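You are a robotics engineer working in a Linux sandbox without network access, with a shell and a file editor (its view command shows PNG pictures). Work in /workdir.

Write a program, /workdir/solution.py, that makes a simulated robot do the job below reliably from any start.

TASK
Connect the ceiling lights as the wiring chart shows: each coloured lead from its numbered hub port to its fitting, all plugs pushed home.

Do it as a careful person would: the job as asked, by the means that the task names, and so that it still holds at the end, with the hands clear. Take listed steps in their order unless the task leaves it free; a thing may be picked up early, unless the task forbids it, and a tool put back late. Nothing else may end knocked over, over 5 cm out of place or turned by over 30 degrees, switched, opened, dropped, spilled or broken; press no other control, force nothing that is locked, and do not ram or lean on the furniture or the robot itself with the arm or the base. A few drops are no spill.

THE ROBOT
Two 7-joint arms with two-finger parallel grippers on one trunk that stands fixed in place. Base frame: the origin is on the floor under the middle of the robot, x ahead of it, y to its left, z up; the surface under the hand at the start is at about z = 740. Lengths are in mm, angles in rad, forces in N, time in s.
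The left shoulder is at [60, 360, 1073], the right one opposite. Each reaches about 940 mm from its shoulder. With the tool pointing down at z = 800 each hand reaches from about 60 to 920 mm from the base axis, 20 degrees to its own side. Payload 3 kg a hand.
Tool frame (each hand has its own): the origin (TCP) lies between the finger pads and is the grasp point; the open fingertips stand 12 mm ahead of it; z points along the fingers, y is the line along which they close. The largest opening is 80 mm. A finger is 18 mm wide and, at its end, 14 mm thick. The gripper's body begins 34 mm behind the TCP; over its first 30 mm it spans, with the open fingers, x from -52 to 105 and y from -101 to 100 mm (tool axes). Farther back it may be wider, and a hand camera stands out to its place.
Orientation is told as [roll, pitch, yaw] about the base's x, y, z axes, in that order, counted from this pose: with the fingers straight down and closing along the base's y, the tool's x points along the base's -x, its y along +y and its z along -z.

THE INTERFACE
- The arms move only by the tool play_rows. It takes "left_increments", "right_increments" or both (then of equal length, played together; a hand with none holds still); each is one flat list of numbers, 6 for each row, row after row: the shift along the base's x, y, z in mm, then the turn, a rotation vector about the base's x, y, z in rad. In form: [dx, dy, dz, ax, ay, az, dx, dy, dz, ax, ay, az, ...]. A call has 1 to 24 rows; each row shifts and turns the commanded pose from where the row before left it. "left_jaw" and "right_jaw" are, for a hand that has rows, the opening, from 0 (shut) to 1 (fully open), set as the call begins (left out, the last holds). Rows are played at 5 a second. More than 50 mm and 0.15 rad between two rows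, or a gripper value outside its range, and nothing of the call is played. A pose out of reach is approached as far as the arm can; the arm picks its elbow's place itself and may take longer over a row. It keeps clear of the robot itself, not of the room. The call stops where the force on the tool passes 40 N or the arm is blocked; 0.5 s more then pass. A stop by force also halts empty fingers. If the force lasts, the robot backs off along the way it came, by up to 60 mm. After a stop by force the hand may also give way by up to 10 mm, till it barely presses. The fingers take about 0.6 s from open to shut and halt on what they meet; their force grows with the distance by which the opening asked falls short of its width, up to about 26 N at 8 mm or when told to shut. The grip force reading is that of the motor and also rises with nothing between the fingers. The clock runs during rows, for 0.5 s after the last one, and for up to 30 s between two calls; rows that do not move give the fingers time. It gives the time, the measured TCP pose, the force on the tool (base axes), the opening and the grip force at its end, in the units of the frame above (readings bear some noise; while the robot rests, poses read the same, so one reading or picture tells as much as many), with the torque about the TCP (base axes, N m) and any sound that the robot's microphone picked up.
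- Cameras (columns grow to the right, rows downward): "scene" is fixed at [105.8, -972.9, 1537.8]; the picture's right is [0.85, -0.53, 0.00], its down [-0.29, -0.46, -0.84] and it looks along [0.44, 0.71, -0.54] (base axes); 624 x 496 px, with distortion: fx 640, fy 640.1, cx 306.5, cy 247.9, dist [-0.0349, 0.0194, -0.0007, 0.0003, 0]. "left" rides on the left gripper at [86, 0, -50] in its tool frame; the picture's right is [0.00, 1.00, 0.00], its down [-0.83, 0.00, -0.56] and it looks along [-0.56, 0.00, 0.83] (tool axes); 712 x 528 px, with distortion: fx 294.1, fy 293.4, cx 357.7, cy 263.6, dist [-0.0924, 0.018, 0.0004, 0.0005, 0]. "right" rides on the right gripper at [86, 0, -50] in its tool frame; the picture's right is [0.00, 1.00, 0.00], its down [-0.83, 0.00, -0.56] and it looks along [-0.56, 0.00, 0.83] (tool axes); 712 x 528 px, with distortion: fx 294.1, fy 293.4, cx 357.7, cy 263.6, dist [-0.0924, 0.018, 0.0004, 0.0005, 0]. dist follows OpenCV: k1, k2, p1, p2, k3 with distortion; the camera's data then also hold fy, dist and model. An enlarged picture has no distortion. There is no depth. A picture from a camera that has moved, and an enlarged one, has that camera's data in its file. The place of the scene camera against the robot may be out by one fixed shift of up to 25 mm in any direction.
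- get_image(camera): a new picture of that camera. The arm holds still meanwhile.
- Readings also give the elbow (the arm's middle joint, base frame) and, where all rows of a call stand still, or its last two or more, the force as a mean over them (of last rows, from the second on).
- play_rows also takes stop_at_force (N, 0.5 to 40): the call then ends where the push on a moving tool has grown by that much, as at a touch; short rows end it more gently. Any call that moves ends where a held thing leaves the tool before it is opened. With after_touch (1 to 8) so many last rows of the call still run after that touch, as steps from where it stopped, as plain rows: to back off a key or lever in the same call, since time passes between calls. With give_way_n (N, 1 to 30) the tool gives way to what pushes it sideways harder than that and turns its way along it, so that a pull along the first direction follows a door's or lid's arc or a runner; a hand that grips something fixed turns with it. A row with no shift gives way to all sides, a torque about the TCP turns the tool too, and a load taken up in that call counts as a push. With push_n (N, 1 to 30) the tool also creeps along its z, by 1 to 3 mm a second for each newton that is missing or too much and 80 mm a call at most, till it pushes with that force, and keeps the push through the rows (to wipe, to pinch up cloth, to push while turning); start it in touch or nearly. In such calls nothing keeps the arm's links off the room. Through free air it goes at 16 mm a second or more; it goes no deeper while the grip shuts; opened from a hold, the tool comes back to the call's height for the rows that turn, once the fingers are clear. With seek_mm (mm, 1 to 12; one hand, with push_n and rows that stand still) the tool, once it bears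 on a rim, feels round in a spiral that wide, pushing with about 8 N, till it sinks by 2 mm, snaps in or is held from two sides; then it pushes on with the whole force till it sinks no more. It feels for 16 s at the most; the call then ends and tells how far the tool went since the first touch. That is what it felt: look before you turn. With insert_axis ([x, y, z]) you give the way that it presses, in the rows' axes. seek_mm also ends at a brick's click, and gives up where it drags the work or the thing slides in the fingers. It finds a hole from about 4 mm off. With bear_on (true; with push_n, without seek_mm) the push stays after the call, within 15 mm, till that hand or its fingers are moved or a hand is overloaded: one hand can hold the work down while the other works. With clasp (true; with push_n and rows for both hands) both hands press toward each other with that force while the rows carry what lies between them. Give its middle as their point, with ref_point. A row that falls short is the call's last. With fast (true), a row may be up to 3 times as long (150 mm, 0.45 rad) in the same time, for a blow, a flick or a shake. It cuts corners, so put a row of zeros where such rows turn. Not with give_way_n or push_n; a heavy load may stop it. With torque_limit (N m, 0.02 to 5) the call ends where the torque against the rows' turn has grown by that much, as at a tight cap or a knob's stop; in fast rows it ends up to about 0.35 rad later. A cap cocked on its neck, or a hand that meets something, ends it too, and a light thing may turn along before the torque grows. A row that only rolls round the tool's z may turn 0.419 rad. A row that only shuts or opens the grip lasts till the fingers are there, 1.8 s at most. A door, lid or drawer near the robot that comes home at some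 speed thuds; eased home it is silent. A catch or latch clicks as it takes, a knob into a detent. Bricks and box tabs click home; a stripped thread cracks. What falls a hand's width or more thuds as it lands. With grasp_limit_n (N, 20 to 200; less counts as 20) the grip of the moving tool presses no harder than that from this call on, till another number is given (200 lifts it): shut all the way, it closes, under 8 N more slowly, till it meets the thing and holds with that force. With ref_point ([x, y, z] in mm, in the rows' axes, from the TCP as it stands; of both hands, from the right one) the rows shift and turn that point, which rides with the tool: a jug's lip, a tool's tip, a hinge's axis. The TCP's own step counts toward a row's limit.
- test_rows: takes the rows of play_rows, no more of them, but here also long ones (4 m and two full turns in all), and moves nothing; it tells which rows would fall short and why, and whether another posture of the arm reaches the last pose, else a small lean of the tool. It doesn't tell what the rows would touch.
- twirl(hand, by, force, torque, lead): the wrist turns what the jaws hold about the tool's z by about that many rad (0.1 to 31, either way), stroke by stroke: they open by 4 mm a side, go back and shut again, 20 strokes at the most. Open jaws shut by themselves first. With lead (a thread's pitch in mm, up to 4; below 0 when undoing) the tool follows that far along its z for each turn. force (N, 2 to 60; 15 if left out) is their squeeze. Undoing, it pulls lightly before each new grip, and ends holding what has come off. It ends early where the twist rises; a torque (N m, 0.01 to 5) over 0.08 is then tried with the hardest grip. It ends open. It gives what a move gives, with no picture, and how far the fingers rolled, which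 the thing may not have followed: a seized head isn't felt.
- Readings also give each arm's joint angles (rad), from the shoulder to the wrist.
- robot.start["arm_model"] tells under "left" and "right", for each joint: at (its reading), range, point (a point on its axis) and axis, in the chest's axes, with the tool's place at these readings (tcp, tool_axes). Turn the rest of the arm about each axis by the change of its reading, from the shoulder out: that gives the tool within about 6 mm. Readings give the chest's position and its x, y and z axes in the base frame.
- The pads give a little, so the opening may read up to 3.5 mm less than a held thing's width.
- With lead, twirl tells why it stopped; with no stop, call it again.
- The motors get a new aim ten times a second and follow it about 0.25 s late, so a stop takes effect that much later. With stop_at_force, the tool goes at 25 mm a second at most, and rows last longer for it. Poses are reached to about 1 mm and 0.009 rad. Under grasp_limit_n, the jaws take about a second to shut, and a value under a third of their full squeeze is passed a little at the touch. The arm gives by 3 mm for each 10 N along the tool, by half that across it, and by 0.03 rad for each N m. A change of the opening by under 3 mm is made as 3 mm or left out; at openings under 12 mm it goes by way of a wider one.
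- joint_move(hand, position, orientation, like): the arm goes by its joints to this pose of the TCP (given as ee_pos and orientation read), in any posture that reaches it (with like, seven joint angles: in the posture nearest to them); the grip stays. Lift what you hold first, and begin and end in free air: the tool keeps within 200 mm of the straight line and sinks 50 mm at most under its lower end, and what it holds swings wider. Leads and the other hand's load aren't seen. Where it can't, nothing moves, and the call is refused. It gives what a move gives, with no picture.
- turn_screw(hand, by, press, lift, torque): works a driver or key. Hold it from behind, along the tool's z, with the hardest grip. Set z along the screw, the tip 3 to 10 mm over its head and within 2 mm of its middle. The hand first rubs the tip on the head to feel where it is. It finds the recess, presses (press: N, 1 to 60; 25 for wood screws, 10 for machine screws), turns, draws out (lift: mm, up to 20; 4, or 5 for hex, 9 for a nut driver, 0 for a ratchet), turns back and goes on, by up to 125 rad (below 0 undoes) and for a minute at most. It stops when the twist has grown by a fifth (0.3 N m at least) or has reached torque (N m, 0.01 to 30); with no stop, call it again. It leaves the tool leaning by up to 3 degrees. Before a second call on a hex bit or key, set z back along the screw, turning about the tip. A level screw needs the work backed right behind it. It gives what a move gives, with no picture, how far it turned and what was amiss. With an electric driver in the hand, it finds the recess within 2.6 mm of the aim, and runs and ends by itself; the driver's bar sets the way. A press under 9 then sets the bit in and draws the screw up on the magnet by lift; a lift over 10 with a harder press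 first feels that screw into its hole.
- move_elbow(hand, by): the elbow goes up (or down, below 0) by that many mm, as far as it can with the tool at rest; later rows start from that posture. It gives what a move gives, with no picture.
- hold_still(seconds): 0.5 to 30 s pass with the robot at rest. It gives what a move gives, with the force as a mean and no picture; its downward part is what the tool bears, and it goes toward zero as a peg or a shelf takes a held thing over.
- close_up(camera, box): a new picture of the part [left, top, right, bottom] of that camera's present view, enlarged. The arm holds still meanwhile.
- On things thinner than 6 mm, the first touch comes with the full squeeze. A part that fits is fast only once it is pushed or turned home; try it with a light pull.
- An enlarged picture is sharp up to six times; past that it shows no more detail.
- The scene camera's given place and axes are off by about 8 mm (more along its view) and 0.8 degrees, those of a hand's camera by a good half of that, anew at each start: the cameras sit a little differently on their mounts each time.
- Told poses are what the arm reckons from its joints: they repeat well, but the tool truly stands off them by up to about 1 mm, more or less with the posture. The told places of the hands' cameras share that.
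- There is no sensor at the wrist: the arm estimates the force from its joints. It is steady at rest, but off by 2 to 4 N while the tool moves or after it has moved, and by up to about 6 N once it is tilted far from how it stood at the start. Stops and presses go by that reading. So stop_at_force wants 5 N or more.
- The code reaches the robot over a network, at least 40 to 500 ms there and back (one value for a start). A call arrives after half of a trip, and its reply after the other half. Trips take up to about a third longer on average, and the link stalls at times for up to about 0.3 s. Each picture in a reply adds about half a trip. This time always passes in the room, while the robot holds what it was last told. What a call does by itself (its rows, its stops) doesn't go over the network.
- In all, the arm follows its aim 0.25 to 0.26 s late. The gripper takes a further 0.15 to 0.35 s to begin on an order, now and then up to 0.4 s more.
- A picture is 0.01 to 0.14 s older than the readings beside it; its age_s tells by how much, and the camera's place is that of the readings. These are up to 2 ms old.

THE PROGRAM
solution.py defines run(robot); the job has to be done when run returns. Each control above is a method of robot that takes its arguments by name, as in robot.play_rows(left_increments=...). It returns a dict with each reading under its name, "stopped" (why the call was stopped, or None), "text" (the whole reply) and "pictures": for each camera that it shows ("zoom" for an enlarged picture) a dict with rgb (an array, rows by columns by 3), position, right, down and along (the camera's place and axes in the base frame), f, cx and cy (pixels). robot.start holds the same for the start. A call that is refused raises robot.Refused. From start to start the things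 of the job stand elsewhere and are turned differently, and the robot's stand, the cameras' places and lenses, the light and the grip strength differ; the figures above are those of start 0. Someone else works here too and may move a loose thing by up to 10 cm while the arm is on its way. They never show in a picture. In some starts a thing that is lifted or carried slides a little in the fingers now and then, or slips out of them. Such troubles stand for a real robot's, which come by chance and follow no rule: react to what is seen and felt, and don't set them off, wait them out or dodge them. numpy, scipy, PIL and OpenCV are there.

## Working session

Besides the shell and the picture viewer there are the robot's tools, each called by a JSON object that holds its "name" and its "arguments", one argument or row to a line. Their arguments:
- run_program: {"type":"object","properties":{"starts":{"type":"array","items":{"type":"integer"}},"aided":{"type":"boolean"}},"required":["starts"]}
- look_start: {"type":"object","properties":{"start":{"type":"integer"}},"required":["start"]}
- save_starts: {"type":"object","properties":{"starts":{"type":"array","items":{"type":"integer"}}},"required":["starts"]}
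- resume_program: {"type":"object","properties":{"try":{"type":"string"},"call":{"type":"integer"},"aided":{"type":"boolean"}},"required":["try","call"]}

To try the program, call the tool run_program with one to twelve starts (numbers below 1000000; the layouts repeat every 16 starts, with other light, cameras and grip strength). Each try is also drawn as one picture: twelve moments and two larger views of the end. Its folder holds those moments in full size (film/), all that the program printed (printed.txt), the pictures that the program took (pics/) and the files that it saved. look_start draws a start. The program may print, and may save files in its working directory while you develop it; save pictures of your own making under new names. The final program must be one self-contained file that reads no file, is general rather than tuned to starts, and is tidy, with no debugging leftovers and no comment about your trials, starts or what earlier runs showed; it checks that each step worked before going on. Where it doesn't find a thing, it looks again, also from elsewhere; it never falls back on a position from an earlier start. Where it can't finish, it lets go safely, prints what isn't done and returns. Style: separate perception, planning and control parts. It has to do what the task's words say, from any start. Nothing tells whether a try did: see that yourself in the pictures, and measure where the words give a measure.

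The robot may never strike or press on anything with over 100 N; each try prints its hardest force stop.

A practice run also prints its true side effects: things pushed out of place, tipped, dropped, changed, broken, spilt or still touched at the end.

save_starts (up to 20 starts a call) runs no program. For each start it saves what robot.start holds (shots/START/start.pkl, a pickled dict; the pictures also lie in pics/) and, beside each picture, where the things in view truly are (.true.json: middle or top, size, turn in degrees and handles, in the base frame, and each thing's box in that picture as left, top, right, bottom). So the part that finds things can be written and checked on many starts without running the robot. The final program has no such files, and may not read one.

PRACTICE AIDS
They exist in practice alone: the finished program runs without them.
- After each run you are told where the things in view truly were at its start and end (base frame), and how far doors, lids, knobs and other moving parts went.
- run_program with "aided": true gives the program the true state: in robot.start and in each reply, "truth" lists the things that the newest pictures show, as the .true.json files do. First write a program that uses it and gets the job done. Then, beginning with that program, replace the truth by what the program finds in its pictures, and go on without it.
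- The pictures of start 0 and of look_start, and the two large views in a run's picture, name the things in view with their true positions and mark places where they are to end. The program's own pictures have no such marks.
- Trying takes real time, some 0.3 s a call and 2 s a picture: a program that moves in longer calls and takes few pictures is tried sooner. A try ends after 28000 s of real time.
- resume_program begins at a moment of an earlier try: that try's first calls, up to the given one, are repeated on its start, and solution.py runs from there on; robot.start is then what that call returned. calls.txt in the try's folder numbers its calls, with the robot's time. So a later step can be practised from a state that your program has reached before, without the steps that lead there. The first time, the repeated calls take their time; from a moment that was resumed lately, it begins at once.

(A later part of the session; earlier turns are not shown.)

```bash
cd /workdir; cat dev/src/60_control.py
```

```text
# ======================================================================
# Control: one arm
# ======================================================================

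class Arm:
    def __init__(self, robot, hand):
        self.robot, self.hand = robot, hand
        self.mount, self.cast = np.zeros(6), np.zeros(3)
        self.spot = np.zeros(5)
        self.heard = ""
        self.usual_posture = [float(angle) for angle in robot.start[f"{hand}_joint angles"]]
        self.note(robot.start)

    def note(self, reply):
        self.reply = reply
        self.pose = Pose(np.array(reply[f"{self.hand}_ee_pos"], float),
                         turned("xyz", reply[f"{self.hand}_orientation"]) @ TOOL_DOWN)
        self.spot = spot_of(self.pose, self.spot[3])
        self.opening = reply[f"{self.hand}_opening"]
        self.heard += str(reply.get("heard") or "")

    def rows_through(self, spots, step, turn):
        """Rows, of that length and turn at most, from where the tool is through the spots."""
        path = [self.spot]
        for spot in spots:
            change = spot - path[-1]
            count = max(1, int(np.ceil(max(np.linalg.norm(change[:3]) / step, np.linalg.norm(change[3:]) / turn))))
            path += list(np.linspace(path[-1], spot, count + 1)[1:])
        poses = [self.pose] + [spot_pose(spot) for spot in path[1:]]
        first, *rest = (np.r_[b.origin - a.origin, Rotation.from_matrix(b.axes @ a.axes.T).as_rotvec()]
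                        for a, b in zip(poses, poses[1:]))
        parts = 1 + int(np.linalg.norm(first[3:]) / (turn + 0.015))  # the first row also takes out any roll
        return [first / parts] * parts + rest

    def play(self, rows, opening=None, **options):
        """Play the rows as far as the arm can; returns why they were stopped, or None."""
        if opening is not None:
            options[f"{self.hand}_jaw"] = opening / 80
        for first in range(0, len(rows), 20):
            options[f"{self.hand}_increments"] = [float(value) for value in np.ravel(rows[first:first + 20])]
            self.note(self.robot.play_rows(**options))
            if self.reply["stopped"] or "out of reach" in self.reply["text"]:
                break
        return self.reply["stopped"]

    def go(self, *spots, step=45.0, turn=0.13, opening=None, within=3.0):
        """Move through free air, and make sure of having arrived."""
        for _ in range(3):
            stopped = self.play(self.rows_through(spots, step, turn), opening)
            if stopped:
                raise Trouble(f"the {self.hand} arm was {stopped}")
            miss = abs(self.spot - spots[-1])
            if miss[:3].max() < within and miss[3:].max() < 0.02:
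                return
            if miss[:3].max() > 20:
                break
            spots, opening = spots[-1:], None
        if miss[:3].max() > 3 or miss[3:].max() > 0.04:
            raise Trouble(f"the {self.hand} arm cannot get there")

    def feel(self, spot, force, step=4.0):
        """Move slowly toward the spot until something is touched; returns by how much the tool fell short."""
        way = (spot - self.spot)[:3]
        self.play(self.rows_through([spot], step, 0.05), stop_at_force=force)
        return (spot - self.spot)[:3] @ way / max(np.linalg.norm(way), 1)

    def set_jaws(self, opening):
        self.play(np.zeros((1 if opening == 0 else 4, 6)), opening)

    def is_holding(self):
        return self.opening > 10 and self.reply[f"{self.hand}_gripper_force"] > 8

    def holds(self, count):
        """Whether the fingers are shut on so many plugs, across their width."""
        return abs(self.opening - count * (PLUG_WIDTH - 0.5)) < 1 + count

    def push(self, way, seeking=False):
        """Press the held plug that way, straight or feeling round for the opening."""
        manner = {"push_n": 20, "seek_mm": 5} if seeking else {"push_n": 25}
        self.play(np.zeros((10, 6)), insert_axis=[float(value) for value in way], **manner)

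    def push_in(self, home, way):
        """Push the held plug that way, toward the spot at which it is home; returns whether it snapped in."""
        self.heard = ""
        on_the_rim = self.feel(home + (*(2 * way), 0, 0), force=6, step=2.0) > PLUG_TIP - PLUG_SHOULDER - 2
        for seeking in (True, False) if on_the_rim else (False, True, False):
            self.push(way, seeking)
            if "snap" in self.heard:
                return True
        return False

    def is_contorted(self):
        """Rows cannot bring back a wrist that has bent through straight, or an upper arm that has rolled over."""
        angles = self.reply[f"{self.hand}_joint angles"]
        return angles[5] < 0.1 or abs(angles[2]) > np.pi / 2

    def unwind(self, position):
        """Go there by the joints, into the usual posture with the tool straight down."""
        self.note(self.robot.joint_move(hand=self.hand, position=[float(value) for value in position],
                                        orientation=[0.0, 0.0, 0.0], like=self.usual_posture))
        self.spot = spot_of(self.pose, 0.0)

    def route(self, spot, height):
        """Spots that lead to this one over everything lower than that height."""
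        here, there = (raised(end, max(0, height - end[2])) for end in (self.spot, spot))
        return [here, there, spot]

    def can_pass(self, spots):
        rows = self.rows_through(spots, 400.0, 1.0)
        reply = self.robot.test_rows(**{f"{self.hand}_increments": [float(value) for value in np.ravel(rows)]})
        return not reply.get(f"{self.hand} hand would fall short")

    def picture(self):
        return self.robot.get_image(camera=self.hand)["pictures"][self.hand]

    def view(self):
        return View(self.picture(), self.mount, self.cast)

    def close_view(self, points):
        """An enlarged view of the points."""
        view = self.view()
        pixels, size = view.project(points), np.array(view.rgb.shape[1::-1])
        box = np.clip([pixels.min(0), pixels.max(0)], 0, size - 1).round().ravel()
        reply = self.robot.close_up(camera=self.hand, box=[int(value) for value in box])
        return View(reply["pictures"]["zoom"], self.mount)
```

```bash
cd /workdir; cat dev/src/70_job.py; cat dev/build.sh; ls dev
```

```text
# ======================================================================
# Control: the job
# ======================================================================

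# Spots of the left hand, z over the table; the right hand's are their mirror images.
PARKED = np.array([450, 520, 310, 0, 0])
SURVEY = np.array([(660, 440, 260, 0, -0.15), (660, 120, 260, 0, -0.15), (680, -20, 180, 0.7, 0.3),
                   (680, 30, 170, 0, 0.3), (680, 260, 170, 0, 0.3), (690, 330, 180, -0.7, 0.3),
                   (740, 40, 320, 0, 0.55)])
SURVEY_SHIFTS = np.array([(0, 0, 0, 0, 0), (-25, 30, 15, 0.15, 0), (-10, -30, 30, -0.15, 0)])
TRAVEL_HEIGHT, HOVER_HEIGHT = 140.0, 75.0
LOOK_YAWS = (0.0, 0.7, -0.7)
SLIDE_PRESS = 2.4  # by giving so much, the arm presses with about 8 N
HOME_GAP = 2.5  # a plug that seems to stand out farther is pushed again


class Hindered(Trouble):
    """A plug cannot be taken as it lies."""


class Lost(Trouble):
    """A lead's loose plugs are nowhere to be seen."""


def mirrored(spot, hand, level):
    return raised(spot * (1, SIDE[hand], 1, SIDE[hand], 1), level)


class Job:
    def __init__(self, robot):
        self.robot = robot
        self.arms = {hand: Arm(robot, hand) for hand in HANDS}
        self.active = "right"
        self.level = NOMINAL_TABLE
        self.bench = None

    # ---- Getting about

    def travel(self, arm, spot, opening=80.0):
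        up, *rest = arm.route(spot, self.level + TRAVEL_HEIGHT)
        if up[2] > arm.spot[2] + 5:
            arm.go(up)
        arm.go(*rest, opening=opening)

    def use(self, hand):
        """That arm, once the other is out of its way."""
        if hand != self.active:
            for other in set(HANDS) - {hand}:
                self.travel(self.arms[other], mirrored(PARKED, other, self.level))
            self.active = hand
        return self.arms[hand]

    def feasible(self, moves):
        """The first of the moves that its arm can make, and that arm."""
        for move in moves[:12]:
            arm = self.use(move.hand)
            way = [move.start, raised(move.start, move.lift), raised(move.end, move.lift), move.end]
            if arm.can_pass(arm.route(move.start, self.level + TRAVEL_HEIGHT)[:2] + way):
                return move, arm
        raise Hindered("neither arm can make the move")

    def let_go(self):
        """After a mishap: set down whatever is held, clear of the boxes, rise and get the arm in order."""
        arm = self.arms[self.active]
        with suppress(self.robot.Refused):
            if arm.is_holding():
                clear = np.r_[min(arm.spot[0], self.bench.row.origin[0] - 95), arm.spot[1:]]
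                arm.play(arm.rows_through([clear], 8.0, 0.1))
                self.set_down(arm, arm.spot)
            arm.play(arm.rows_through(arm.route(arm.spot, self.level + TRAVEL_HEIGHT)[:1], 20.0, 0.1))
            if arm.is_contorted():
                arm.play(arm.rows_through([arm.spot + (-80, 0, 80, 0, 0)], 20.0, 0.1))
                arm.unwind(mirrored(PARKED, self.active, self.level)[:3])

    @contextmanager
    def attempt(self, what, lead=None):
        """A step that may fail: then the hand lets go, and the lead is marked for a different try."""
        try:
            yield
        except (Trouble, self.robot.Refused, ValueError, cv2.error) as trouble:
            print(f"{what}: {trouble}")
            if lead:
                lead.mishaps += 1
                lead.hindered = isinstance(trouble, Hindered)
            self.let_go()

    def withdraw(self):
        """Leave both hands open, and clear of the work."""
        for hand in (self.active, *(hand for hand in HANDS if hand != self.active)):
            with self.attempt("Withdrawing"):
                self.active = hand
                self.let_go()
                self.travel(self.arms[hand], mirrored(PARKED, hand, self.level))

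    # ---- Looking

    def survey(self, shift):
        """Calibrate the cameras, and find the table, the sockets and what the chart asks for."""
        views, points = {}, []
        for hand in HANDS:
            arm, pictures = self.use(hand), []
            for spot in SURVEY:
                self.travel(arm, mirrored(spot + shift, hand, NOMINAL_TABLE))
                pictures.append(arm.picture())
            arm.mount, features = calibrate(pictures)
            arm.cast = colour_cast(pictures)
            views[hand] = [View(picture, arm.mount, arm.cast) for picture in pictures]
            points.append(features)
        points = np.vstack(points)
        self.level = table_level(points)
        of_table = [view for hand in HANDS for view in views[hand][:2]]
        of_boxes = [view for hand in HANDS for view in views[hand][:-1]]
        sockets = name_sockets(of_boxes, find_sockets(of_boxes, self.level))
        face = middle(sockets.values()).origin[0]
        board = find_chart(points, face, self.level)
        arm = self.use("left" if board.origin[1] > 40 else "right")
        self.travel(arm, np.array([face - 40, board.origin[1], self.level + 320, 0, 0.55]) + shift)
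        wiring = read_chart(arm.close_view(face_sheet(board, 240, -150, 170, 40).reshape(-1, 3)), board)
        self.bench = Bench(find_table(of_table, self.level, face), sockets, board, wiring)
        for view in of_table:
            self.take_in(Look(view, self.bench.table, np.array([face - 100, view.origin[1], self.level])), 260)

    def take_in(self, look, radius):
        """Note the leads whose loose plugs can all be seen near the look's aim; returns all sightings."""
        leads = [lead for lead in self.bench.leads if lead.open_sockets()]
        screens = self.bench.screens()
        sightings = distinct([sighting for lead in leads for sighting in look.plugs(lead.colour, radius, screens)])
        for lead in leads:
            lead.take_from(sightings)
        return sightings

    def look_at(self, aim, yaw=0.0):
        """A look down on that place, with the arm in use if that reaches."""
        aim = np.array([*aim[:2], self.level])
        spot = np.array([*(aim - 20 * along(yaw) + 155 * UP), yaw, -0.1])
        hand = min(HANDS, key=lambda hand: (strain(hand, spot) + 2 * (hand != self.active), -SIDE[hand] * aim[1]))
        while strain(hand, spot) == np.inf:
            spot[:2] += 0.03 * (SHOULDER * (1, SIDE[hand]) - spot[:2])
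        arm = self.use(hand)
        self.travel(arm, spot)
        return Look(arm.view(), self.bench.table, aim)

    def find(self, lead):
        """Look where the lead was last seen, then all along the table, from several sides."""
        aims = [(self.bench.row.origin[0] - 110, y, yaw) for yaw in (0, 0.5) for y in (0, 220, 440, -220, -440)]
        if lead.ends():
            x, y, _ = middle(lead.loose or lead.ends()).origin
            aims.sort(key=lambda aim: (aim[2], abs(aim[1] - y)))
            aims[:0] = [(x, y, yaw) for yaw in np.roll(LOOK_YAWS, -lead.mishaps)]
        sightings = []
        for x, y, yaw in aims:
            sightings = distinct(sightings + self.take_in(self.look_at((x, y), yaw), 190))
            if lead.take_from(sightings):
                return
        raise Lost(f"the {lead.colour} lead cannot be found")

    def grip_of(self, arm, lead, taken, doubt):
        """The pose of the held plug in the tool's frame, where it was taken in that one."""
        pose, score = Look(arm.view(), self.bench.table, arm.pose.origin).held(lead.colour, arm.pose @ taken, doubt)
        if score < SURELY_HELD or not arm.holds(1):
            raise Trouble("the plug does not sit in the fingers as it should")
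        return arm.pose.inverse() @ pose

    def gap_at(self, lead, name):
        """How far the lead's plug stands out of that socket; None if it isn't seen there from any side."""
        home = home_pose(lead.sockets[name])
        for yaw in LOOK_YAWS:
            gap = self.look_at(home.place((-25, 0, 0)), yaw).gap(lead.colour, home)
            if gap is not None:
                return gap
        return None

    # ---- Handling plugs

    def slide(self, lead, moves):
        """Press the shut fingertips on a plug and slide it over the table."""
        lead.hindered = False
        if not moves:
            raise Trouble("there is no way to slide the plug")
        move, arm = self.feasible(moves)
        self.travel(arm, raised(move.start, HOVER_HEIGHT), opening=0.0)
        arm.go(raised(move.start, 30), step=20.0, within=1.5)
        if arm.feel(raised(move.start, -6), force=6, step=2.0) < 2:
            raise Trouble("the plug was not under the fingertips")
        rows = arm.rows_through([arm.spot + move.end - move.start], 7.0, 0.1)
        arm.play([np.r_[-SLIDE_PRESS * UP, 0, 0, 0], np.zeros(6)] + rows)
        arm.play(arm.rows_through([raised(arm.spot, 20)], 5.0, 0.1))

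    def pick(self, arm, lead, plugs, move):
        """Take hold of one plug or two, after a last look from just above."""
        self.travel(arm, raised(move.start, HOVER_HEIGHT))
        look = Look(arm.view(), self.bench.table, middle(plugs).origin)
        fits = [look.refit(lead.colour, plug) for plug in plugs]
        expected, seen = (self.bench.table.flat(middle(poses)) for poses in (plugs, [plug for plug, _ in fits]))
        if min(score for _, score in fits) < SURE - 0.08 or np.linalg.norm(seen.origin - expected.origin) > 7:
            raise Trouble("the plug is no longer where it was")
        spot = spot_of(seen @ expected.inverse() @ spot_pose(move.start), move.start[3])
        self.grip(arm, spot, move.opening, len(plugs))
        lead.slid, lead.hindered = [], False

    def grip(self, arm, spot, opening, count):
        """Come down to the spot, and shut the fingers on so many plugs."""
        arm.go(raised(spot, 38), step=15.0, opening=opening, within=1.2)
        if arm.feel(spot, force=9) > 4:
            raise Hindered("the fingers met something on the way down")
        arm.set_jaws(0)
        if not arm.holds(count):
            held = arm.opening
            arm.set_jaws(opening)
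            raise Hindered(f"the fingers closed to {held:.0f} mm")

    def set_down(self, arm, spot):
        floor = np.array([*spot[:2], self.level + 14, *spot[3:]])
        arm.play(arm.rows_through([raised(floor, min(35, arm.spot[2] - floor[2]))], 20.0, 0.1))
        arm.feel(floor, force=6, step=3.0)
        arm.set_jaws(min(80, arm.opening + 12))
        arm.play(arm.rows_through([raised(arm.spot, 16)], 8.0, 0.1))
        arm.set_jaws(80)

    def carry(self, lead, plugs, moves):
        """Lift the plugs, with their cable, over everything else and set them down."""
        move, arm = self.feasible(moves)
        self.pick(arm, lead, plugs, move)
        with self.following(arm, lead, plugs):
            arm.go(raised(arm.spot, move.lift), step=25.0)
            arm.go(raised(move.end, move.lift), step=25.0, turn=0.1)
            self.set_down(arm, move.end)

    @contextmanager
    def following(self, arm, lead, plugs):
        """Keep track of held plugs, so that they are looked for where the hand ends."""
        start = arm.pose
        try:
            yield
        finally:
            shift = arm.pose @ start.inverse()
            lead.loose = [level_pose((*(shift @ plug).origin[:2], plug.origin[2]), (shift @ plug).heading)
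                          if plug in plugs else plug for plug in lead.loose]

    def insert(self, lead, plug, name, moves):
        """Take the plug to the socket of that name and push it home."""
        move, arm = self.feasible(moves)
        socket = lead.sockets[name]
        self.pick(arm, lead, [plug], move)
        grip = taken = spot_pose(raised(move.end, arm.spot[2] - move.start[2])).inverse() @ home_pose(socket)

        def spot_for(gap):
            return spot_of(home_pose(socket, gap) @ grip.inverse(), move.end[3])

        with self.following(arm, lead, [plug]):
            arm.go(raised(arm.spot, move.lift), step=15.0)
            arm.go(np.r_[spot_for(45)[:2], arm.spot[2], spot_for(45)[3:]], spot_for(45), step=20.0, turn=0.08)
            for doubt in (0.12, 0.05, 0.0):
                grip = self.grip_of(arm, lead, taken, doubt)
                if not self.bench.gripper_fits(spot_for(0), PLUG_WIDTH, self.bench.fixtures, 1):
                    raise Trouble("the plug has tipped too far in the fingers")
                arm.go(spot_for(30), spot_for(19), step=10.0, turn=0.05, within=1.2)
                if arm.push_in(spot_for(0), socket.axes[:, 0]):
                    break
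                arm.go(spot_for(45), step=6.0)
            else:
                raise Trouble("the plug did not go home")
            lead.loose.remove(plug)
            lead.seated.add(name)
        self.release(arm)

    def release(self, arm):
        """Let go of a plug in its socket, and draw the fingers out lengthwise so that they scoop up no cable."""
        arm.set_jaws(PLUG_WIDTH + 8)
        arm.go(arm.spot - (*(60 * arm.pose.axes[:, 2]), 0, 0), step=12.0)

    def press_home(self, socket, gap):
        """Take a plug that stands so far out of the socket, and push it in."""
        move, arm = self.feasible(self.bench.insertions(home_pose(socket, gap), socket, self.bench.fixtures, 1))
        self.travel(arm, raised(move.start, HOVER_HEIGHT))
        self.grip(arm, move.start, move.opening, 1)
        arm.push(socket.axes[:, 0])
        self.release(arm)

    # ---- The steps of the job

    def lay_out(self):
        """Bring each lead, both plugs at once, to its lane."""
        bench = self.bench
        for lead in bench.leads:
            with self.attempt("Looking for the leads"):
                if not lead.loose:
                    self.find(lead)
        tries = Counter()
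        while True:
            leads = [lead for lead in bench.leads if lead.loose and tries[lead] < 16]
            lead, _ = bench.next_carry(leads)
            if lead is None:
                return
            tries[lead] += 1
            with self.attempt(f"Laying out the {lead.colour} lead", lead):
                self.find(lead)
                chosen, lane = bench.next_carry(leads)
                if chosen is lead:
                    self.move_toward(lead, lane)

    def move_toward(self, lead, lane):
        """Carry both plugs to the lane, or slide them together for that, or else carry one alone."""
        bench = self.bench
        pair = middle(lead.loose)
        moves = not lead.hindered and are_gathered(lead.loose) and bench.carries(lead.loose, pair, lane, 5)
        if moves:
            return self.carry(lead, lead.loose, moves)
        parallel = all(abs(wrapped(plug.heading - pair.heading)) < 0.5 for plug in lead.loose)
        moves = parallel and len(lead.slid) < 6 and bench.gathering_slides(lead, lane)
        if moves:
            return self.slide(lead, moves)
        self.bring(lead, max(lead.loose, key=lambda plug: np.linalg.norm(plug.origin - lane.origin)), lane)

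    def bring(self, lead, plug, goal):
        """Carry one plug toward the goal, or slide it free for that."""
        bench = self.bench
        moves = not lead.hindered and bench.carries_toward(plug, goal)
        if moves:
            return self.carry(lead, [plug], moves)
        self.slide(lead, bench.freeing_slides(lead, plug, lambda pose, obstacles: bench.grasps(pose, 1, obstacles, 6)))

    def advance(self, lead):
        """Plug in the next end of the lead, or do what has to come before that."""
        bench = self.bench
        self.find(lead)
        name = lead.next_socket()
        plug, socket = lead.plug_for(name), lead.sockets[name]
        lead.hindered |= is_on_its_side(plug)  # a sideways slide tips it back
        moves = not lead.hindered and bench.insertions(plug, socket, bench.obstacles([plug]), 3)
        if moves:
            return self.insert(lead, plug, name, moves)
        moves = bench.insertions(plug, socket, [], 0) and bench.freeing_slides(
            lead, plug, lambda pose, obstacles: bench.insertions(pose, socket, obstacles, 6))
        if moves:
            return self.slide(lead, moves)
        self.bring(lead, plug, socket)

    def connect(self, lead):
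        for _ in range(16):
            if lead.open_sockets():
                with self.attempt(f"Plugging in the {lead.colour} lead", lead):
                    try:
                        self.advance(lead)
                    except Lost:
                        return

    def inspect(self):
        """Look at every socket and press home what stands out; returns whether all was found in order."""
        in_order = True
        sockets = [(lead, name) for lead in self.bench.leads for name in lead.sockets]
        for lead, name in sorted(sockets, key=lambda item: -SIDE[self.active] * item[0].sockets[item[1]].origin[1]):
            with self.attempt(f"Checking {name}"):
                gap = self.gap_at(lead, name)
                if gap is None or gap > HOME_GAP or name not in lead.seated:
                    in_order = False
                    lead.seated.discard(name)
                    if gap is not None:
                        self.press_home(lead.sockets[name], gap)
                        lead.seated.add(name)
        return in_order

    def work(self):
        for shift in SURVEY_SHIFTS:
            with self.attempt("Survey"):
                if self.bench is None:
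                    self.survey(shift)
        if self.bench is None:
            return
        self.lay_out()
        for _ in range(3):
            for lead in self.bench.in_order():
                self.connect(lead)
            if self.inspect():
                return

    def left_undone(self):
        if self.bench is None:
            return ["any lead, as the sockets or the chart could not be made out"]
        return [f"the {lead.colour} lead to {name}" for lead in self.bench.leads for name in lead.open_sockets()]


def run(robot):
    job = Job(robot)
    try:
        job.work()
    except Exception as error:
        print(f"Stopped early: {error!r}")
    job.withdraw()
    undone = job.left_undone()
    print("Not connected: " + "; ".join(undone) if undone else "All leads are connected.")
#!/bin/bash
cd /workdir; cat dev/src/*.py > solution.py; [ "$1" = final ] || cat dev/harness.py >> solution.py; python3 -c "import ast;ast.parse(open('solution.py').read())"; wc -l solution.py
C.pkl
E.npy
S.pkl
X.pkl
ba.py
base.py
build.sh
cab.py
cache.py
casts.py
crops.py
data.py
dims.py
ds.py
e.py
e1.py
e2.py
ev.py
evg.py
evh.py
evh2.py
evh3.py
evh4.py
evp.py
evq.py
evq2.py
evs.py
evshow.py
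exp.sh
expbase.py
geo.py
harness.py
hd.py
hd2.py
hd3.py
hd4.py
held.py
inh.py
last.py
lib.py
mont.py
pc.py
shots.py
showlog.py
sl.sh
slides.py
slips.py
solution_final_v8.py
solution_final_v9.py
src
src_v1
src_v2
src_v3
src_v4
src_v5
src_v6
src_v7
src_v8
src_v9
st.py
st2.py
st3.py
sub.py
t.py
t1.py
t2.py
t3.py
t4.py
t5.py
t_cal.py
t_plug.py
t_row.py
var.py
```

```bash
cd /workdir; cat dev/harness.py | head -90; cat dev/showlog.py; cat dev/sl.sh; dev/build.sh
```

```text
# ---------------- development harness ----------------
import pickle, time, traceback
LOG=[]
class Spy:
    def __init__(s,r): s.r=r; s.start=r.start; s.Refused=r.Refused; s.n=0; s.truth=None; s.t=0; s.job=None
    def __getattr__(s,k):
        f=getattr(s.r,k)
        def g(**a):
            s.n+=1; out=f(**a); s.t=out.get('time',s.t)
            if out.get('truth') is not None and k in('get_image',): s.truth=out['truth']
            rec=dict(n=s.n,call=k,t=s.t,stopped=out.get('stopped'),heard=out.get('heard'),args={q:v for q,v in a.items() if 'increments' not in q})
            h=s.job.active
            if h and h+'_ee_pos' in out: rec.update({q:out[h+'_'+q] for q in('ee_pos','orientation','force','opening','gripper_force')})
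            if h and h+'_joint angles' in out: rec['joints']=out[h+'_joint angles']
            if k=='play_rows': rec['short']=[v for q,v in out.items() if 'out of reach' in q]
            if k=='play_rows' and rec['short']: print('   REACH',rec['short'][0].replace(': ',' '))
            if k=='get_image':
                A=s.job.arms[a['camera']]; rec.update(truth=out.get('truth'),mount=A.mount,cast=A.cast,pose=(A.pose.origin,A.pose.axes),hand=a['camera'])
            if k=='test_rows': rec['short']=[v for q,v in out.items() if 'fall short' in q]
            LOG.append(rec); return out
        return g
def true_plugs(colour):
    return [(np.array(t['centre']),np.radians(t['yaw']+90),t['tilt']) for t in (SPY.truth or []) if t['name']==colour+' plug']
def perr(colour,p):
    T=true_plugs(colour)
    if not T: return None
    c,h,tilt=min(T,key=lambda t:np.linalg.norm(t[0]-p.origin))
    return (p.origin-c).round(1).tolist(),round(np.degrees(wrapped(p.heading-h))),tilt
_print=print; LINES=[]
def print(*a):
    LINES.append(f'[{SPY.n} {SPY.t:.0f}s] '+' '.join(str(x) for x in a))
_take=Job.take_in
def take_in(self,look,radius):
    seen=_take(self,look,radius)
    LOG.append(dict(n=SPY.n,call='take_in',aim=look.aim,seen=[(p.origin,p.heading,sc,c) for p,sc,c in seen],seated={l.colour:set(l.seated) for l in self.bench.leads}))
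    for p,sc,c in seen:
        e=perr(c,p)
        if e and SPY.n>36 and (np.abs(e[0]).max()>4 or abs(e[1])>6 or abs(e[2]-90)>6): print('   !!',c,p.origin.round(),round(float(sc),2),e)
    return seen
Job.take_in=take_in
def true_held(colour,pose):
    T=true_plugs(colour)
    if not T: return None
    c,h,t=min(T,key=lambda t:np.linalg.norm(t[0]-pose.origin))
    return Pose(c.astype(float),turned('yz',[-np.radians(t-90),h]))
def delta(a,b):
    d=a.inverse()@b; return d.origin.round(1).tolist(),round(np.degrees(Rotation.from_matrix(d.axes).as_rotvec()[1]))
_held=Look.held
def held(self,colour,pose,doubt):
    p,sc=_held(self,colour,pose,doubt); t=true_held(colour,pose)
    LOG.append(dict(n=SPY.n,call='inhand',colour=colour,prior=(pose.origin,pose.axes),fit=(p.origin,p.axes)))
    print('   inhand fit',delta(pose,p),round(float(sc),2),'true',t and delta(pose,t))
    return p,sc
Look.held=held
def spy_on(cls,name,before=None,after=None):
    f=getattr(cls,name)
    def g(self,*a,**k):
        if before: print(before(self,*a,**k))
        out=f(self,*a,**k)
        if after: print(after(self,out,*a,**k))
        return out
    setattr(cls,name,g)
def mv(m): return f'{m[0].start.round(1).tolist()} {(m[0].end-m[0].start)[:2].round()}' if m else 'none'
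spy_on(Job,'slide',lambda s,l,m:f'slide {l.colour} {mv(m)}')
spy_on(Job,'carry',lambda s,l,p,m:f'carry {l.colour} x{len(p)} {mv(m)}')
spy_on(Job,'insert',lambda s,l,p,n,m:f'insert {l.colour} {n} {mv(m)}')
spy_on(Job,'press_home',lambda s,k,g:f'PRESS {g:.1f}')
spy_on(Job,'gap_at',None,lambda s,o,l,n:f'check {n} {o and round(o,1)}')
spy_on(Arm,'unwind',lambda s,p:'UNWIND')
_push_in=Arm.push_in; _push=Arm.push; NOTES=[]; HOME=[]
def push(self,way,seeking=False):
    if HOME: NOTES.append(round((HOME[0]-self.spot)[:3]@way,1)); NOTES.append('sk' if seeking else 'st')
    _push(self,way,seeking)
def push_in(self,home,way):
    HOME[:]=[home]; NOTES.clear(); ok=_push_in(self,home,way); HOME.clear()
    print('   gap',*NOTES,round((home-self.spot)[:3]@way,1),'snap' if ok else 'NOSNAP'); return ok
Arm.push=push; Arm.push_in=push_in
def verdict(job):
    if not SPY.start.get('truth'): return ''
    T={}
    for r in [r for r in LOG if r['call']=='get_image'][-8:]:
        for t in r['truth']:
            if t['name'].endswith('plug'): T[t['name'],tuple(np.round(np.array(t['centre'])/10))]=t
    bad=[]
    for l in job.bench.leads:
        for k,s in l.sockets.items():
            h=home_pose(s).origin
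            if not any(t['name']==l.colour+' plug' and t['centre'][0]>=760 and np.abs(t['centre']-h).max()<3.5 and abs(t['yaw']+90)<4 for t in T.values()): bad.append(l.colour+' '+k)
import pickle,sys,numpy as np
d=pickle.load(open(sys.argv[1]+'/log.pkl','rb'))
rs=[tuple(map(int,a.split('-'))) for a in sys.argv[2:]]
for r in d['log']:
    if any(a<=r['n']<=b for a,b in rs):
        if r['call'] in('inhand','take_in'): continue
        if r['call']=='get_image':
            print(r['n'],'img',[(t['name'][:3],[round(v) for v in t['centre']],t['yaw'],t['tilt']) for t in r['truth'] or [] if 'plug' in t['name']]); continue
        print(r['n'],round(r['t'],1),r['call'][:4],{k:(round(v,2) if isinstance(v,float) else v) for k,v in r['args'].items() if k!='insert_axis'},r.get('ee_pos'),r.get('orientation'),'F',r.get('force'),r.get('opening'),r.get('gripper_force'),(r['stopped'] or '')[:110],r['heard'] or '',r.get('short') or '')
#!/bin/bash
# short log
for d in "$@"; do echo "== $d"; grep -v 'inhand' /workdir/runs/$d/lines.txt | sed 's/ [0-9]*s\]/]/; s/Plugging in the//; s/Laying the leads out//; s/the commanded pose.*//; s/  */ /g' | cut -c1-150 | tr '\n' ' '; echo; done
1672 solution.py
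```

{"name": "run_program", "arguments": {
  "starts": [7009],
  "aided": true
}}

```text
start 7009: the program ran to its end; ended at 1673 s after 675 calls; force stops 0; side effects: none; picture: runs/055_start7009/film.png
truly, at the start (base frame, mm): white lead middle [677.0, -289.0, 744.0]; white plug middle [694.0, -136.0, 749.0], turned 31.0 degrees; white plug middle [645.0, -166.0, 749.0], turned 32.0 degrees; red lead middle [843.0, -299.0, 785.0]; red plug middle [716.0, -315.0, 749.0], turned 109.0 degrees; red plug middle [735.0, -369.0, 749.0], turned 109.0 degrees; blue lead middle [842.0, 385.0, 744.0]; blue plug middle [716.0, 363.0, 749.0], turned 89.0 degrees; blue plug middle [715.0, 305.0, 749.0], turned 89.0 degrees; black lead middle [705.0, 142.0, 744.0]; black plug middle [678.0, -10.0, 749.0], turned -179.0 degrees; black plug middle [736.0, -9.0, 749.0], turned -179.0 degrees
truly, at the end (base frame, mm): white lead middle [629.0, 181.0, 755.0]; white plug middle [761.0, 78.0, 770.0], turned -91.0 degrees; white plug middle [761.0, 182.0, 770.0], turned -90.0 degrees; red lead middle [515.0, 363.0, 725.0]; red plug middle [627.0, 258.0, 759.0], turned -66.0 degrees; red plug middle [648.0, 393.0, 754.0], turned -17.0 degrees; blue lead middle [637.0, -177.0, 761.0]; blue plug middle [761.0, -297.0, 770.0], turned -90.0 degrees; blue plug middle [761.0, -26.0, 770.0], turned -90.0 degrees; black lead middle [612.0, -127.0, 754.0]; black plug middle [761.0, -182.0, 770.0], turned -90.0 degrees; black plug middle [761.0, -78.0, 770.0], turned -90.0 degrees
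cpu 268 seated 6 troubles 6 BAD ['red port 2', 'red the exit sign']
```

```bash
cd /workdir; cp dev/solution_final_v9.py solution.py; md5sum solution.py; cat runs/055_start7009/lines.txt | cut -c1-190
```

```text
31f91f581a3683b737e521ac0a3eec20  solution.py
[35 82s] slide black [678.7, -3.9, 770.2, 0.0, 0.0] [-36.   1.]
[45 114s] slide black [736.3, -3.0, 770.2, 0.0, 0.0] [-62.  -1.]
[55 143s] carry black x2 [657.7, -4.3, 756.2, -1.7, 0.0] [-13. -24.]
[73 196s] slide white [703.5, -138.4, 770.2, 0.0, 0.0] [-23. -14.]
[82 219s] carry white x2 [661.3, -162.4, 758.0, -4.1, -0.2] [-14. 354.]
[102 279s] carry black x2 [647.1, -28.9, 756.2, 0.0, 0.0] [  -2. -164.]
[122 333s] slide blue [726.9, 298.1, 772.3, 0.0, 0.3] [ 1. 26.]
[134 367s] slide red [727.7, -313.0, 772.3, 0.0, 0.3] [ -6. -13.]
[143 388s] slide red [741.8, -367.5, 773.2, -1.6, -0.6] [-14.  11.]
[152 413s] carry red x2 [718.6, -344.0, 759.0, 3.5, -0.5] [-69. 261.]
[170 465s]    !! red [649. -98. 754.] 0.83 ([2.2, -0.8, -1.7], -2, 107)
[170 465s] carry red x2 [643.8, -83.0, 758.7, -3.1, -0.0] [  1. 440.]
[174 483s]    REACH row 3 (row 3 joint 1 at its end (1 is at the shoulder); short by 17.0 mm and 0.087 rad)
[174 483s] Laying out the red lead: the left arm cannot get there
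[176 486s] UNWIND
[179 496s]    !! red [648. -98. 754.] 0.81 ([1.3, -1.1, -1.7], 1, 107)
[179 496s] carry red x2 [643.1, -83.4, 758.7, -3.0, -0.0] [  2. 440.]
[197 548s]    !! red [650. 342. 754.] 0.86 ([1.0, -0.9, -0.7], -1, 104)
[197 548s] slide blue [727.7, 324.9, 772.3, 0.0, 0.3] [ 3. 12.]
[206 573s]    !! red [650. 342. 754.] 0.86 ([1.1, -1.1, -0.7], -1, 104)
[206 573s] carry blue x2 [724.5, 363.4, 759.0, -3.2, -0.5] [ -75. -282.]
[224 628s] carry blue x2 [647.1, 81.2, 756.2, 0.0, 0.0] [  -2. -439.]
[242 683s]    !! red [653. 347. 749.] 0.76 ([4.2, 3.8, -5.8], 7, 104)
[242 683s] slide white [651.8, 169.7, 770.2, 0.0, 0.0] [  2. -26.]
[251 704s]    !! red [653. 347. 749.] 0.75 ([3.9, 3.7, -5.8], 7, 104)
[251 704s] insert white port 1 [645.7, 149.8, 758.9, -3.2, -0.4] [100. -73.]
[261 730s]    inhand fit ([-0.7, 0.0, 0.0], 0) 1.83 true ([-1.6, -0.1, -0.3], -1)
[264 740s]    gap 9.6 sk -1.2 snap
[270 752s]    !! red [653. 346. 749.] 0.77 ([3.7, 3.0, -5.8], 7, 104)
[270 752s] insert white the white downlight [706.5, 196.3, 758.9, -2.6, -0.4] [ 39. -15.]
[280 777s]    inhand fit ([2.1, 0.0, -0.0], 0) 1.88 true ([0.9, 0.1, -0.1], 0)
[283 786s]    gap 6.5 st -1.4 snap
[291 804s] slide black [646.7, -173.4, 770.2, 0.0, 0.0] [ 0. 26.]
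[300 824s] insert black port 4 [637.3, -153.9, 758.9, 3.2, -0.4] [108.  75.]
[310 848s]    inhand fit ([-0.8, 0.0, 0.0], 0) 1.58 true ([-0.5, 0.3, 0.2], 0)
[313 858s]    gap 9.3 sk 0.0 snap
[319 871s] insert black the black downlight [662.0, -224.1, 758.9, 2.6, -0.4] [84. 42.]
[329 893s]    inhand fit ([0.3, 0.0, 0.0], 0) 1.61 true ([1.0, 0.3, -0.6], 0)
[332 902s]    gap 12.2 sk 0.3 snap
[339 919s]    !! red [650. 341. 754.] 0.82 ([0.9, -1.5, -0.7], 0, 104)
[339 919s] slide red [650.9, 378.5, 770.2, 0.0, 0.0] [ 0. 14.]
[348 941s]    !! red [649. 343. 754.] 0.85 ([0.3, -1.2, -0.7], 0, 103)
[348 941s] insert red port 2 [625.6, 337.4, 763.3, -2.7, -0.7] [ 113. -312.]
[356 963s] Plugging in the red lead: the fingers closed to 17 mm
[359 970s]    !! red [662. 415. 749.] 0.78 ([2.6, -0.1, -7.8], -5, 95)
[359 970s]    !! red [658. 346. 754.] 0.72 ([0.0, -1.0, 0.2], -59, 90)
[359 970s] slide red [651.6, 345.2, 770.2, 0.0, 0.0] [-2. 14.]
[368 989s]    !! red [655. 359. 754.] 0.72 ([0.3, -1.1, 0.2], -105, 90)
[368 989s] slide red [648.8, 358.0, 770.2, 0.0, 0.0] [  4. -26.]
[377 1009s]    !! red [663. 331. 754.] 0.76 ([0.1, 0.5, 0.2], -104, 90)
[377 1009s] slide red [656.6, 331.7, 770.2, 0.0, 0.0] [ -1. -26.]
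[386 1029s]    !! red [664. 303. 754.] 0.76 ([-0.3, 0.9, 0.2], -80, 90)
[386 1029s] slide red [657.3, 304.1, 770.2, 0.0, 0.0] [ -5. -26.]
[395 1048s]    !! red [661. 272. 754.] 0.75 ([0.3, -0.4, 0.2], -91, 91)
[395 1048s] slide red [655.3, 274.0, 770.2, 0.0, 0.0] [-10. -24.]
[404 1068s]    !! red [659. 414. 749.] 0.79 ([1.3, 0.3, -4.8], -2, 90)
[404 1068s]    !! red [651. 245. 754.] 0.77 ([-0.5, 0.6, -0.8], -93, 93)
[404 1068s] slide red [645.1, 248.2, 770.2, 0.0, 0.0] [-14. -22.]
[413 1088s]    !! red [641. 227. 754.] 0.77 ([-0.9, 1.1, -1.8], -94, 95)
[415 1094s]    !! red [641. 223. 749.] 0.71 ([-1.3, -3.3, -6.8], -90, 95)
[415 1094s]    !! red [649. 383. 754.] 0.7 ([-14.3, -2.1, -0.8], 99, 92)
[415 1094s] slide red [655.1, 384.4, 770.2, 0.0, 0.0] [-6. 25.]
[424 1114s]    !! red [634. 235. 761.] 0.76 ([-8.1, 10.5, 4.8], 79, 94)
[424 1114s]    !! red [655. 419. 754.] 0.73 ([2.9, 1.5, -5.7], -17, 98)
[424 1114s] insert red port 2 [644.8, 220.6, 763.2, -1.4, -0.5] [ 101. -195.]
[427 1121s] Plugging in the red lead: the plug is no longer where it was
[430 1128s]    !! red [658. 422. 749.] 0.75 ([6.3, 4.2, -10.8], -14, 98)
[430 1128s]    !! red [638. 227. 754.] 0.71 ([-3.9, 2.3, -1.8], 96, 94)
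[430 1128s] slide red [643.3, 223.3, 770.2, 0.0, 0.0] [-23. -30.]
[439 1148s]    !! red [652. 403. 754.] 0.7 ([0.5, -0.8, -0.8], -86, 93)
[441 1154s]    !! red [651. 403. 754.] 0.77 ([0.3, -0.5, -0.8], -87, 93)
[443 1160s]    !! red [626. 244. 749.] 0.76 ([-0.1, -6.5, -10.8], -98, 105)
[443 1160s] insert red port 2 [616.0, 254.8, 758.9, -4.0, -0.4] [ 130. -229.]
[447 1171s] Plugging in the red lead: the plug is no longer where it was
[451 1184s]    !! red [652. 403. 754.] 0.8 ([0.8, -0.8, -0.8], -87, 93)
[453 1190s]    !! red [617. 259. 761.] 0.78 ([-9.0, 8.9, 0.8], 76, 105)
[453 1190s] insert red port 2 [627.6, 243.7, 763.2, -1.5, -0.5] [ 118. -218.]
[460 1207s] Plugging in the red lead: the fingers closed to 18 mm
[463 1212s]    !! red [628. 259. 754.] 0.68 ([1.0, 1.1, -4.8], 82, 101)
[465 1217s]    !! red [648. 392. 754.] 0.74 ([-0.0, -0.7, 0.2], -88, 91)
[467 1224s]    !! red [648. 392. 754.] 0.79 ([0.1, -0.8, 0.2], -88, 91)
[469 1230s]    !! red [626. 250. 749.] 0.69 ([-0.9, -7.7, -9.8], -92, 101)
[471 1234s]    !! red [650. 398. 749.] 0.77 ([1.7, 4.9, -4.8], -88, 91)
[471 1234s]    !! red [629. 259. 754.] 0.71 ([2.2, 0.8, -4.8], -87, 101)
[483 1263s]    !! red [629. 259. 754.] 0.74 ([2.3, 1.4, -4.8], -85, 101)
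[483 1263s]    !! red [651. 399. 749.] 0.71 ([2.9, 6.3, -4.8], -89, 91)
[492 1284s] slide blue [648.8, -338.2, 770.2, 0.0, 0.0] [-0. 26.]
[501 1305s] insert blue port 3 [640.3, -318.4, 758.9, 3.1, -0.4] [105. 292.]
[511 1331s]    inhand fit ([0.8, 0.0, 0.0], 0) 1.71 true ([0.9, 0.1, -0.1], 0)
[514 1340s]    gap 5.3 st -0.5 snap
[521 1354s] insert blue the presence sensor [681.8, -294.3, 758.9, 2.1, -0.4] [57. -3.]
[530 1376s]    inhand fit ([2.8, 0.0, -0.0], 0) 1.63 true ([3.6, -0.6, -0.6], 0)
[533 1386s]    gap 5.5 st -0.1 snap
[540 1400s] check the presence sensor -1.3
[542 1403s] check the black downlight -1.6
[544 1406s] check port 4 -2.2
[546 1409s] check port 3 -1.1
[552 1419s] check port 2 None
[555 1428s] check port 1 -0.4
[557 1430s] check the white downlight -0.4
[563 1441s] check the exit sign None
[565 1444s]    !! red [627. 258. 754.] 0.68 ([0.4, -0.0, -4.8], -86, 101)
[567 1450s]    !! red [648. 392. 754.] 0.73 ([-0.4, -0.9, 0.2], -86, 91)
[569 1456s]    !! red [648. 392. 754.] 0.8 ([0.2, -0.6, 0.2], -89, 91)
[571 1463s]    !! red [650. 398. 749.] 0.77 ([1.7, 4.8, -4.8], -88, 91)
[571 1463s]    !! red [629. 259. 754.] 0.71 ([2.0, 1.3, -4.8], -86, 101)
[573 1467s]    !! red [626. 250. 749.] 0.68 ([-0.6, -7.7, -9.8], -92, 101)
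[573 1467s]    !! red [636. 394. 754.] 0.66 ([-11.6, 1.1, 0.2], 96, 91)
[583 1490s]    !! red [629. 260. 754.] 0.74 ([2.0, 1.9, -4.8], -87, 101)
[583 1490s]    !! red [649. 400. 749.] 0.72 ([0.8, 6.5, -4.8], -89, 91)
[594 1513s] check the presence sensor -1.0
[596 1515s] check the black downlight -1.4
[598 1518s] check port 4 -2.1
[600 1520s] check port 3 -1.4
[606 1530s] check port 2 None
[609 1539s] check port 1 -0.1
[611 1542s] check the white downlight -0.1
[617 1552s] check the exit sign None
[619 1555s]    !! red [623. 264. 754.] 0.68 ([-3.6, 5.5, -4.8], 79, 101)
[621 1560s]    !! red [648. 392. 754.] 0.73 ([-0.5, -1.1, 0.2], -86, 91)
[623 1567s]    !! red [648. 392. 754.] 0.8 ([0.0, -0.8, 0.2], -89, 91)
[625 1573s]    !! red [650. 398. 749.] 0.77 ([1.6, 4.8, -4.8], -87, 91)
[625 1573s]    !! red [629. 259. 754.] 0.71 ([1.8, 1.4, -4.8], -86, 101)
[627 1577s]    !! red [626. 251. 749.] 0.68 ([-0.9, -7.2, -9.8], -92, 101)
[637 1599s]    !! red [629. 260. 754.] 0.74 ([2.0, 2.4, -4.8], -87, 101)
[637 1599s]    !! red [649. 400. 749.] 0.71 ([0.6, 6.6, -4.8], -89, 91)
[648 1624s] check the presence sensor -1.4
[650 1627s] check the black downlight -1.8
[652 1630s] check port 4 -2.5
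[654 1633s] check port 3 -1.2
[660 1643s] check port 2 None
[663 1651s] check port 1 0.0
[665 1654s] check the white downlight -0.7
[671 1665s] check the exit sign None
[675 1673s] Not connected: the red lead to port 2; the red lead to the exit sign
[675 1673s] BAD ['red port 2', 'red the exit sign']
```

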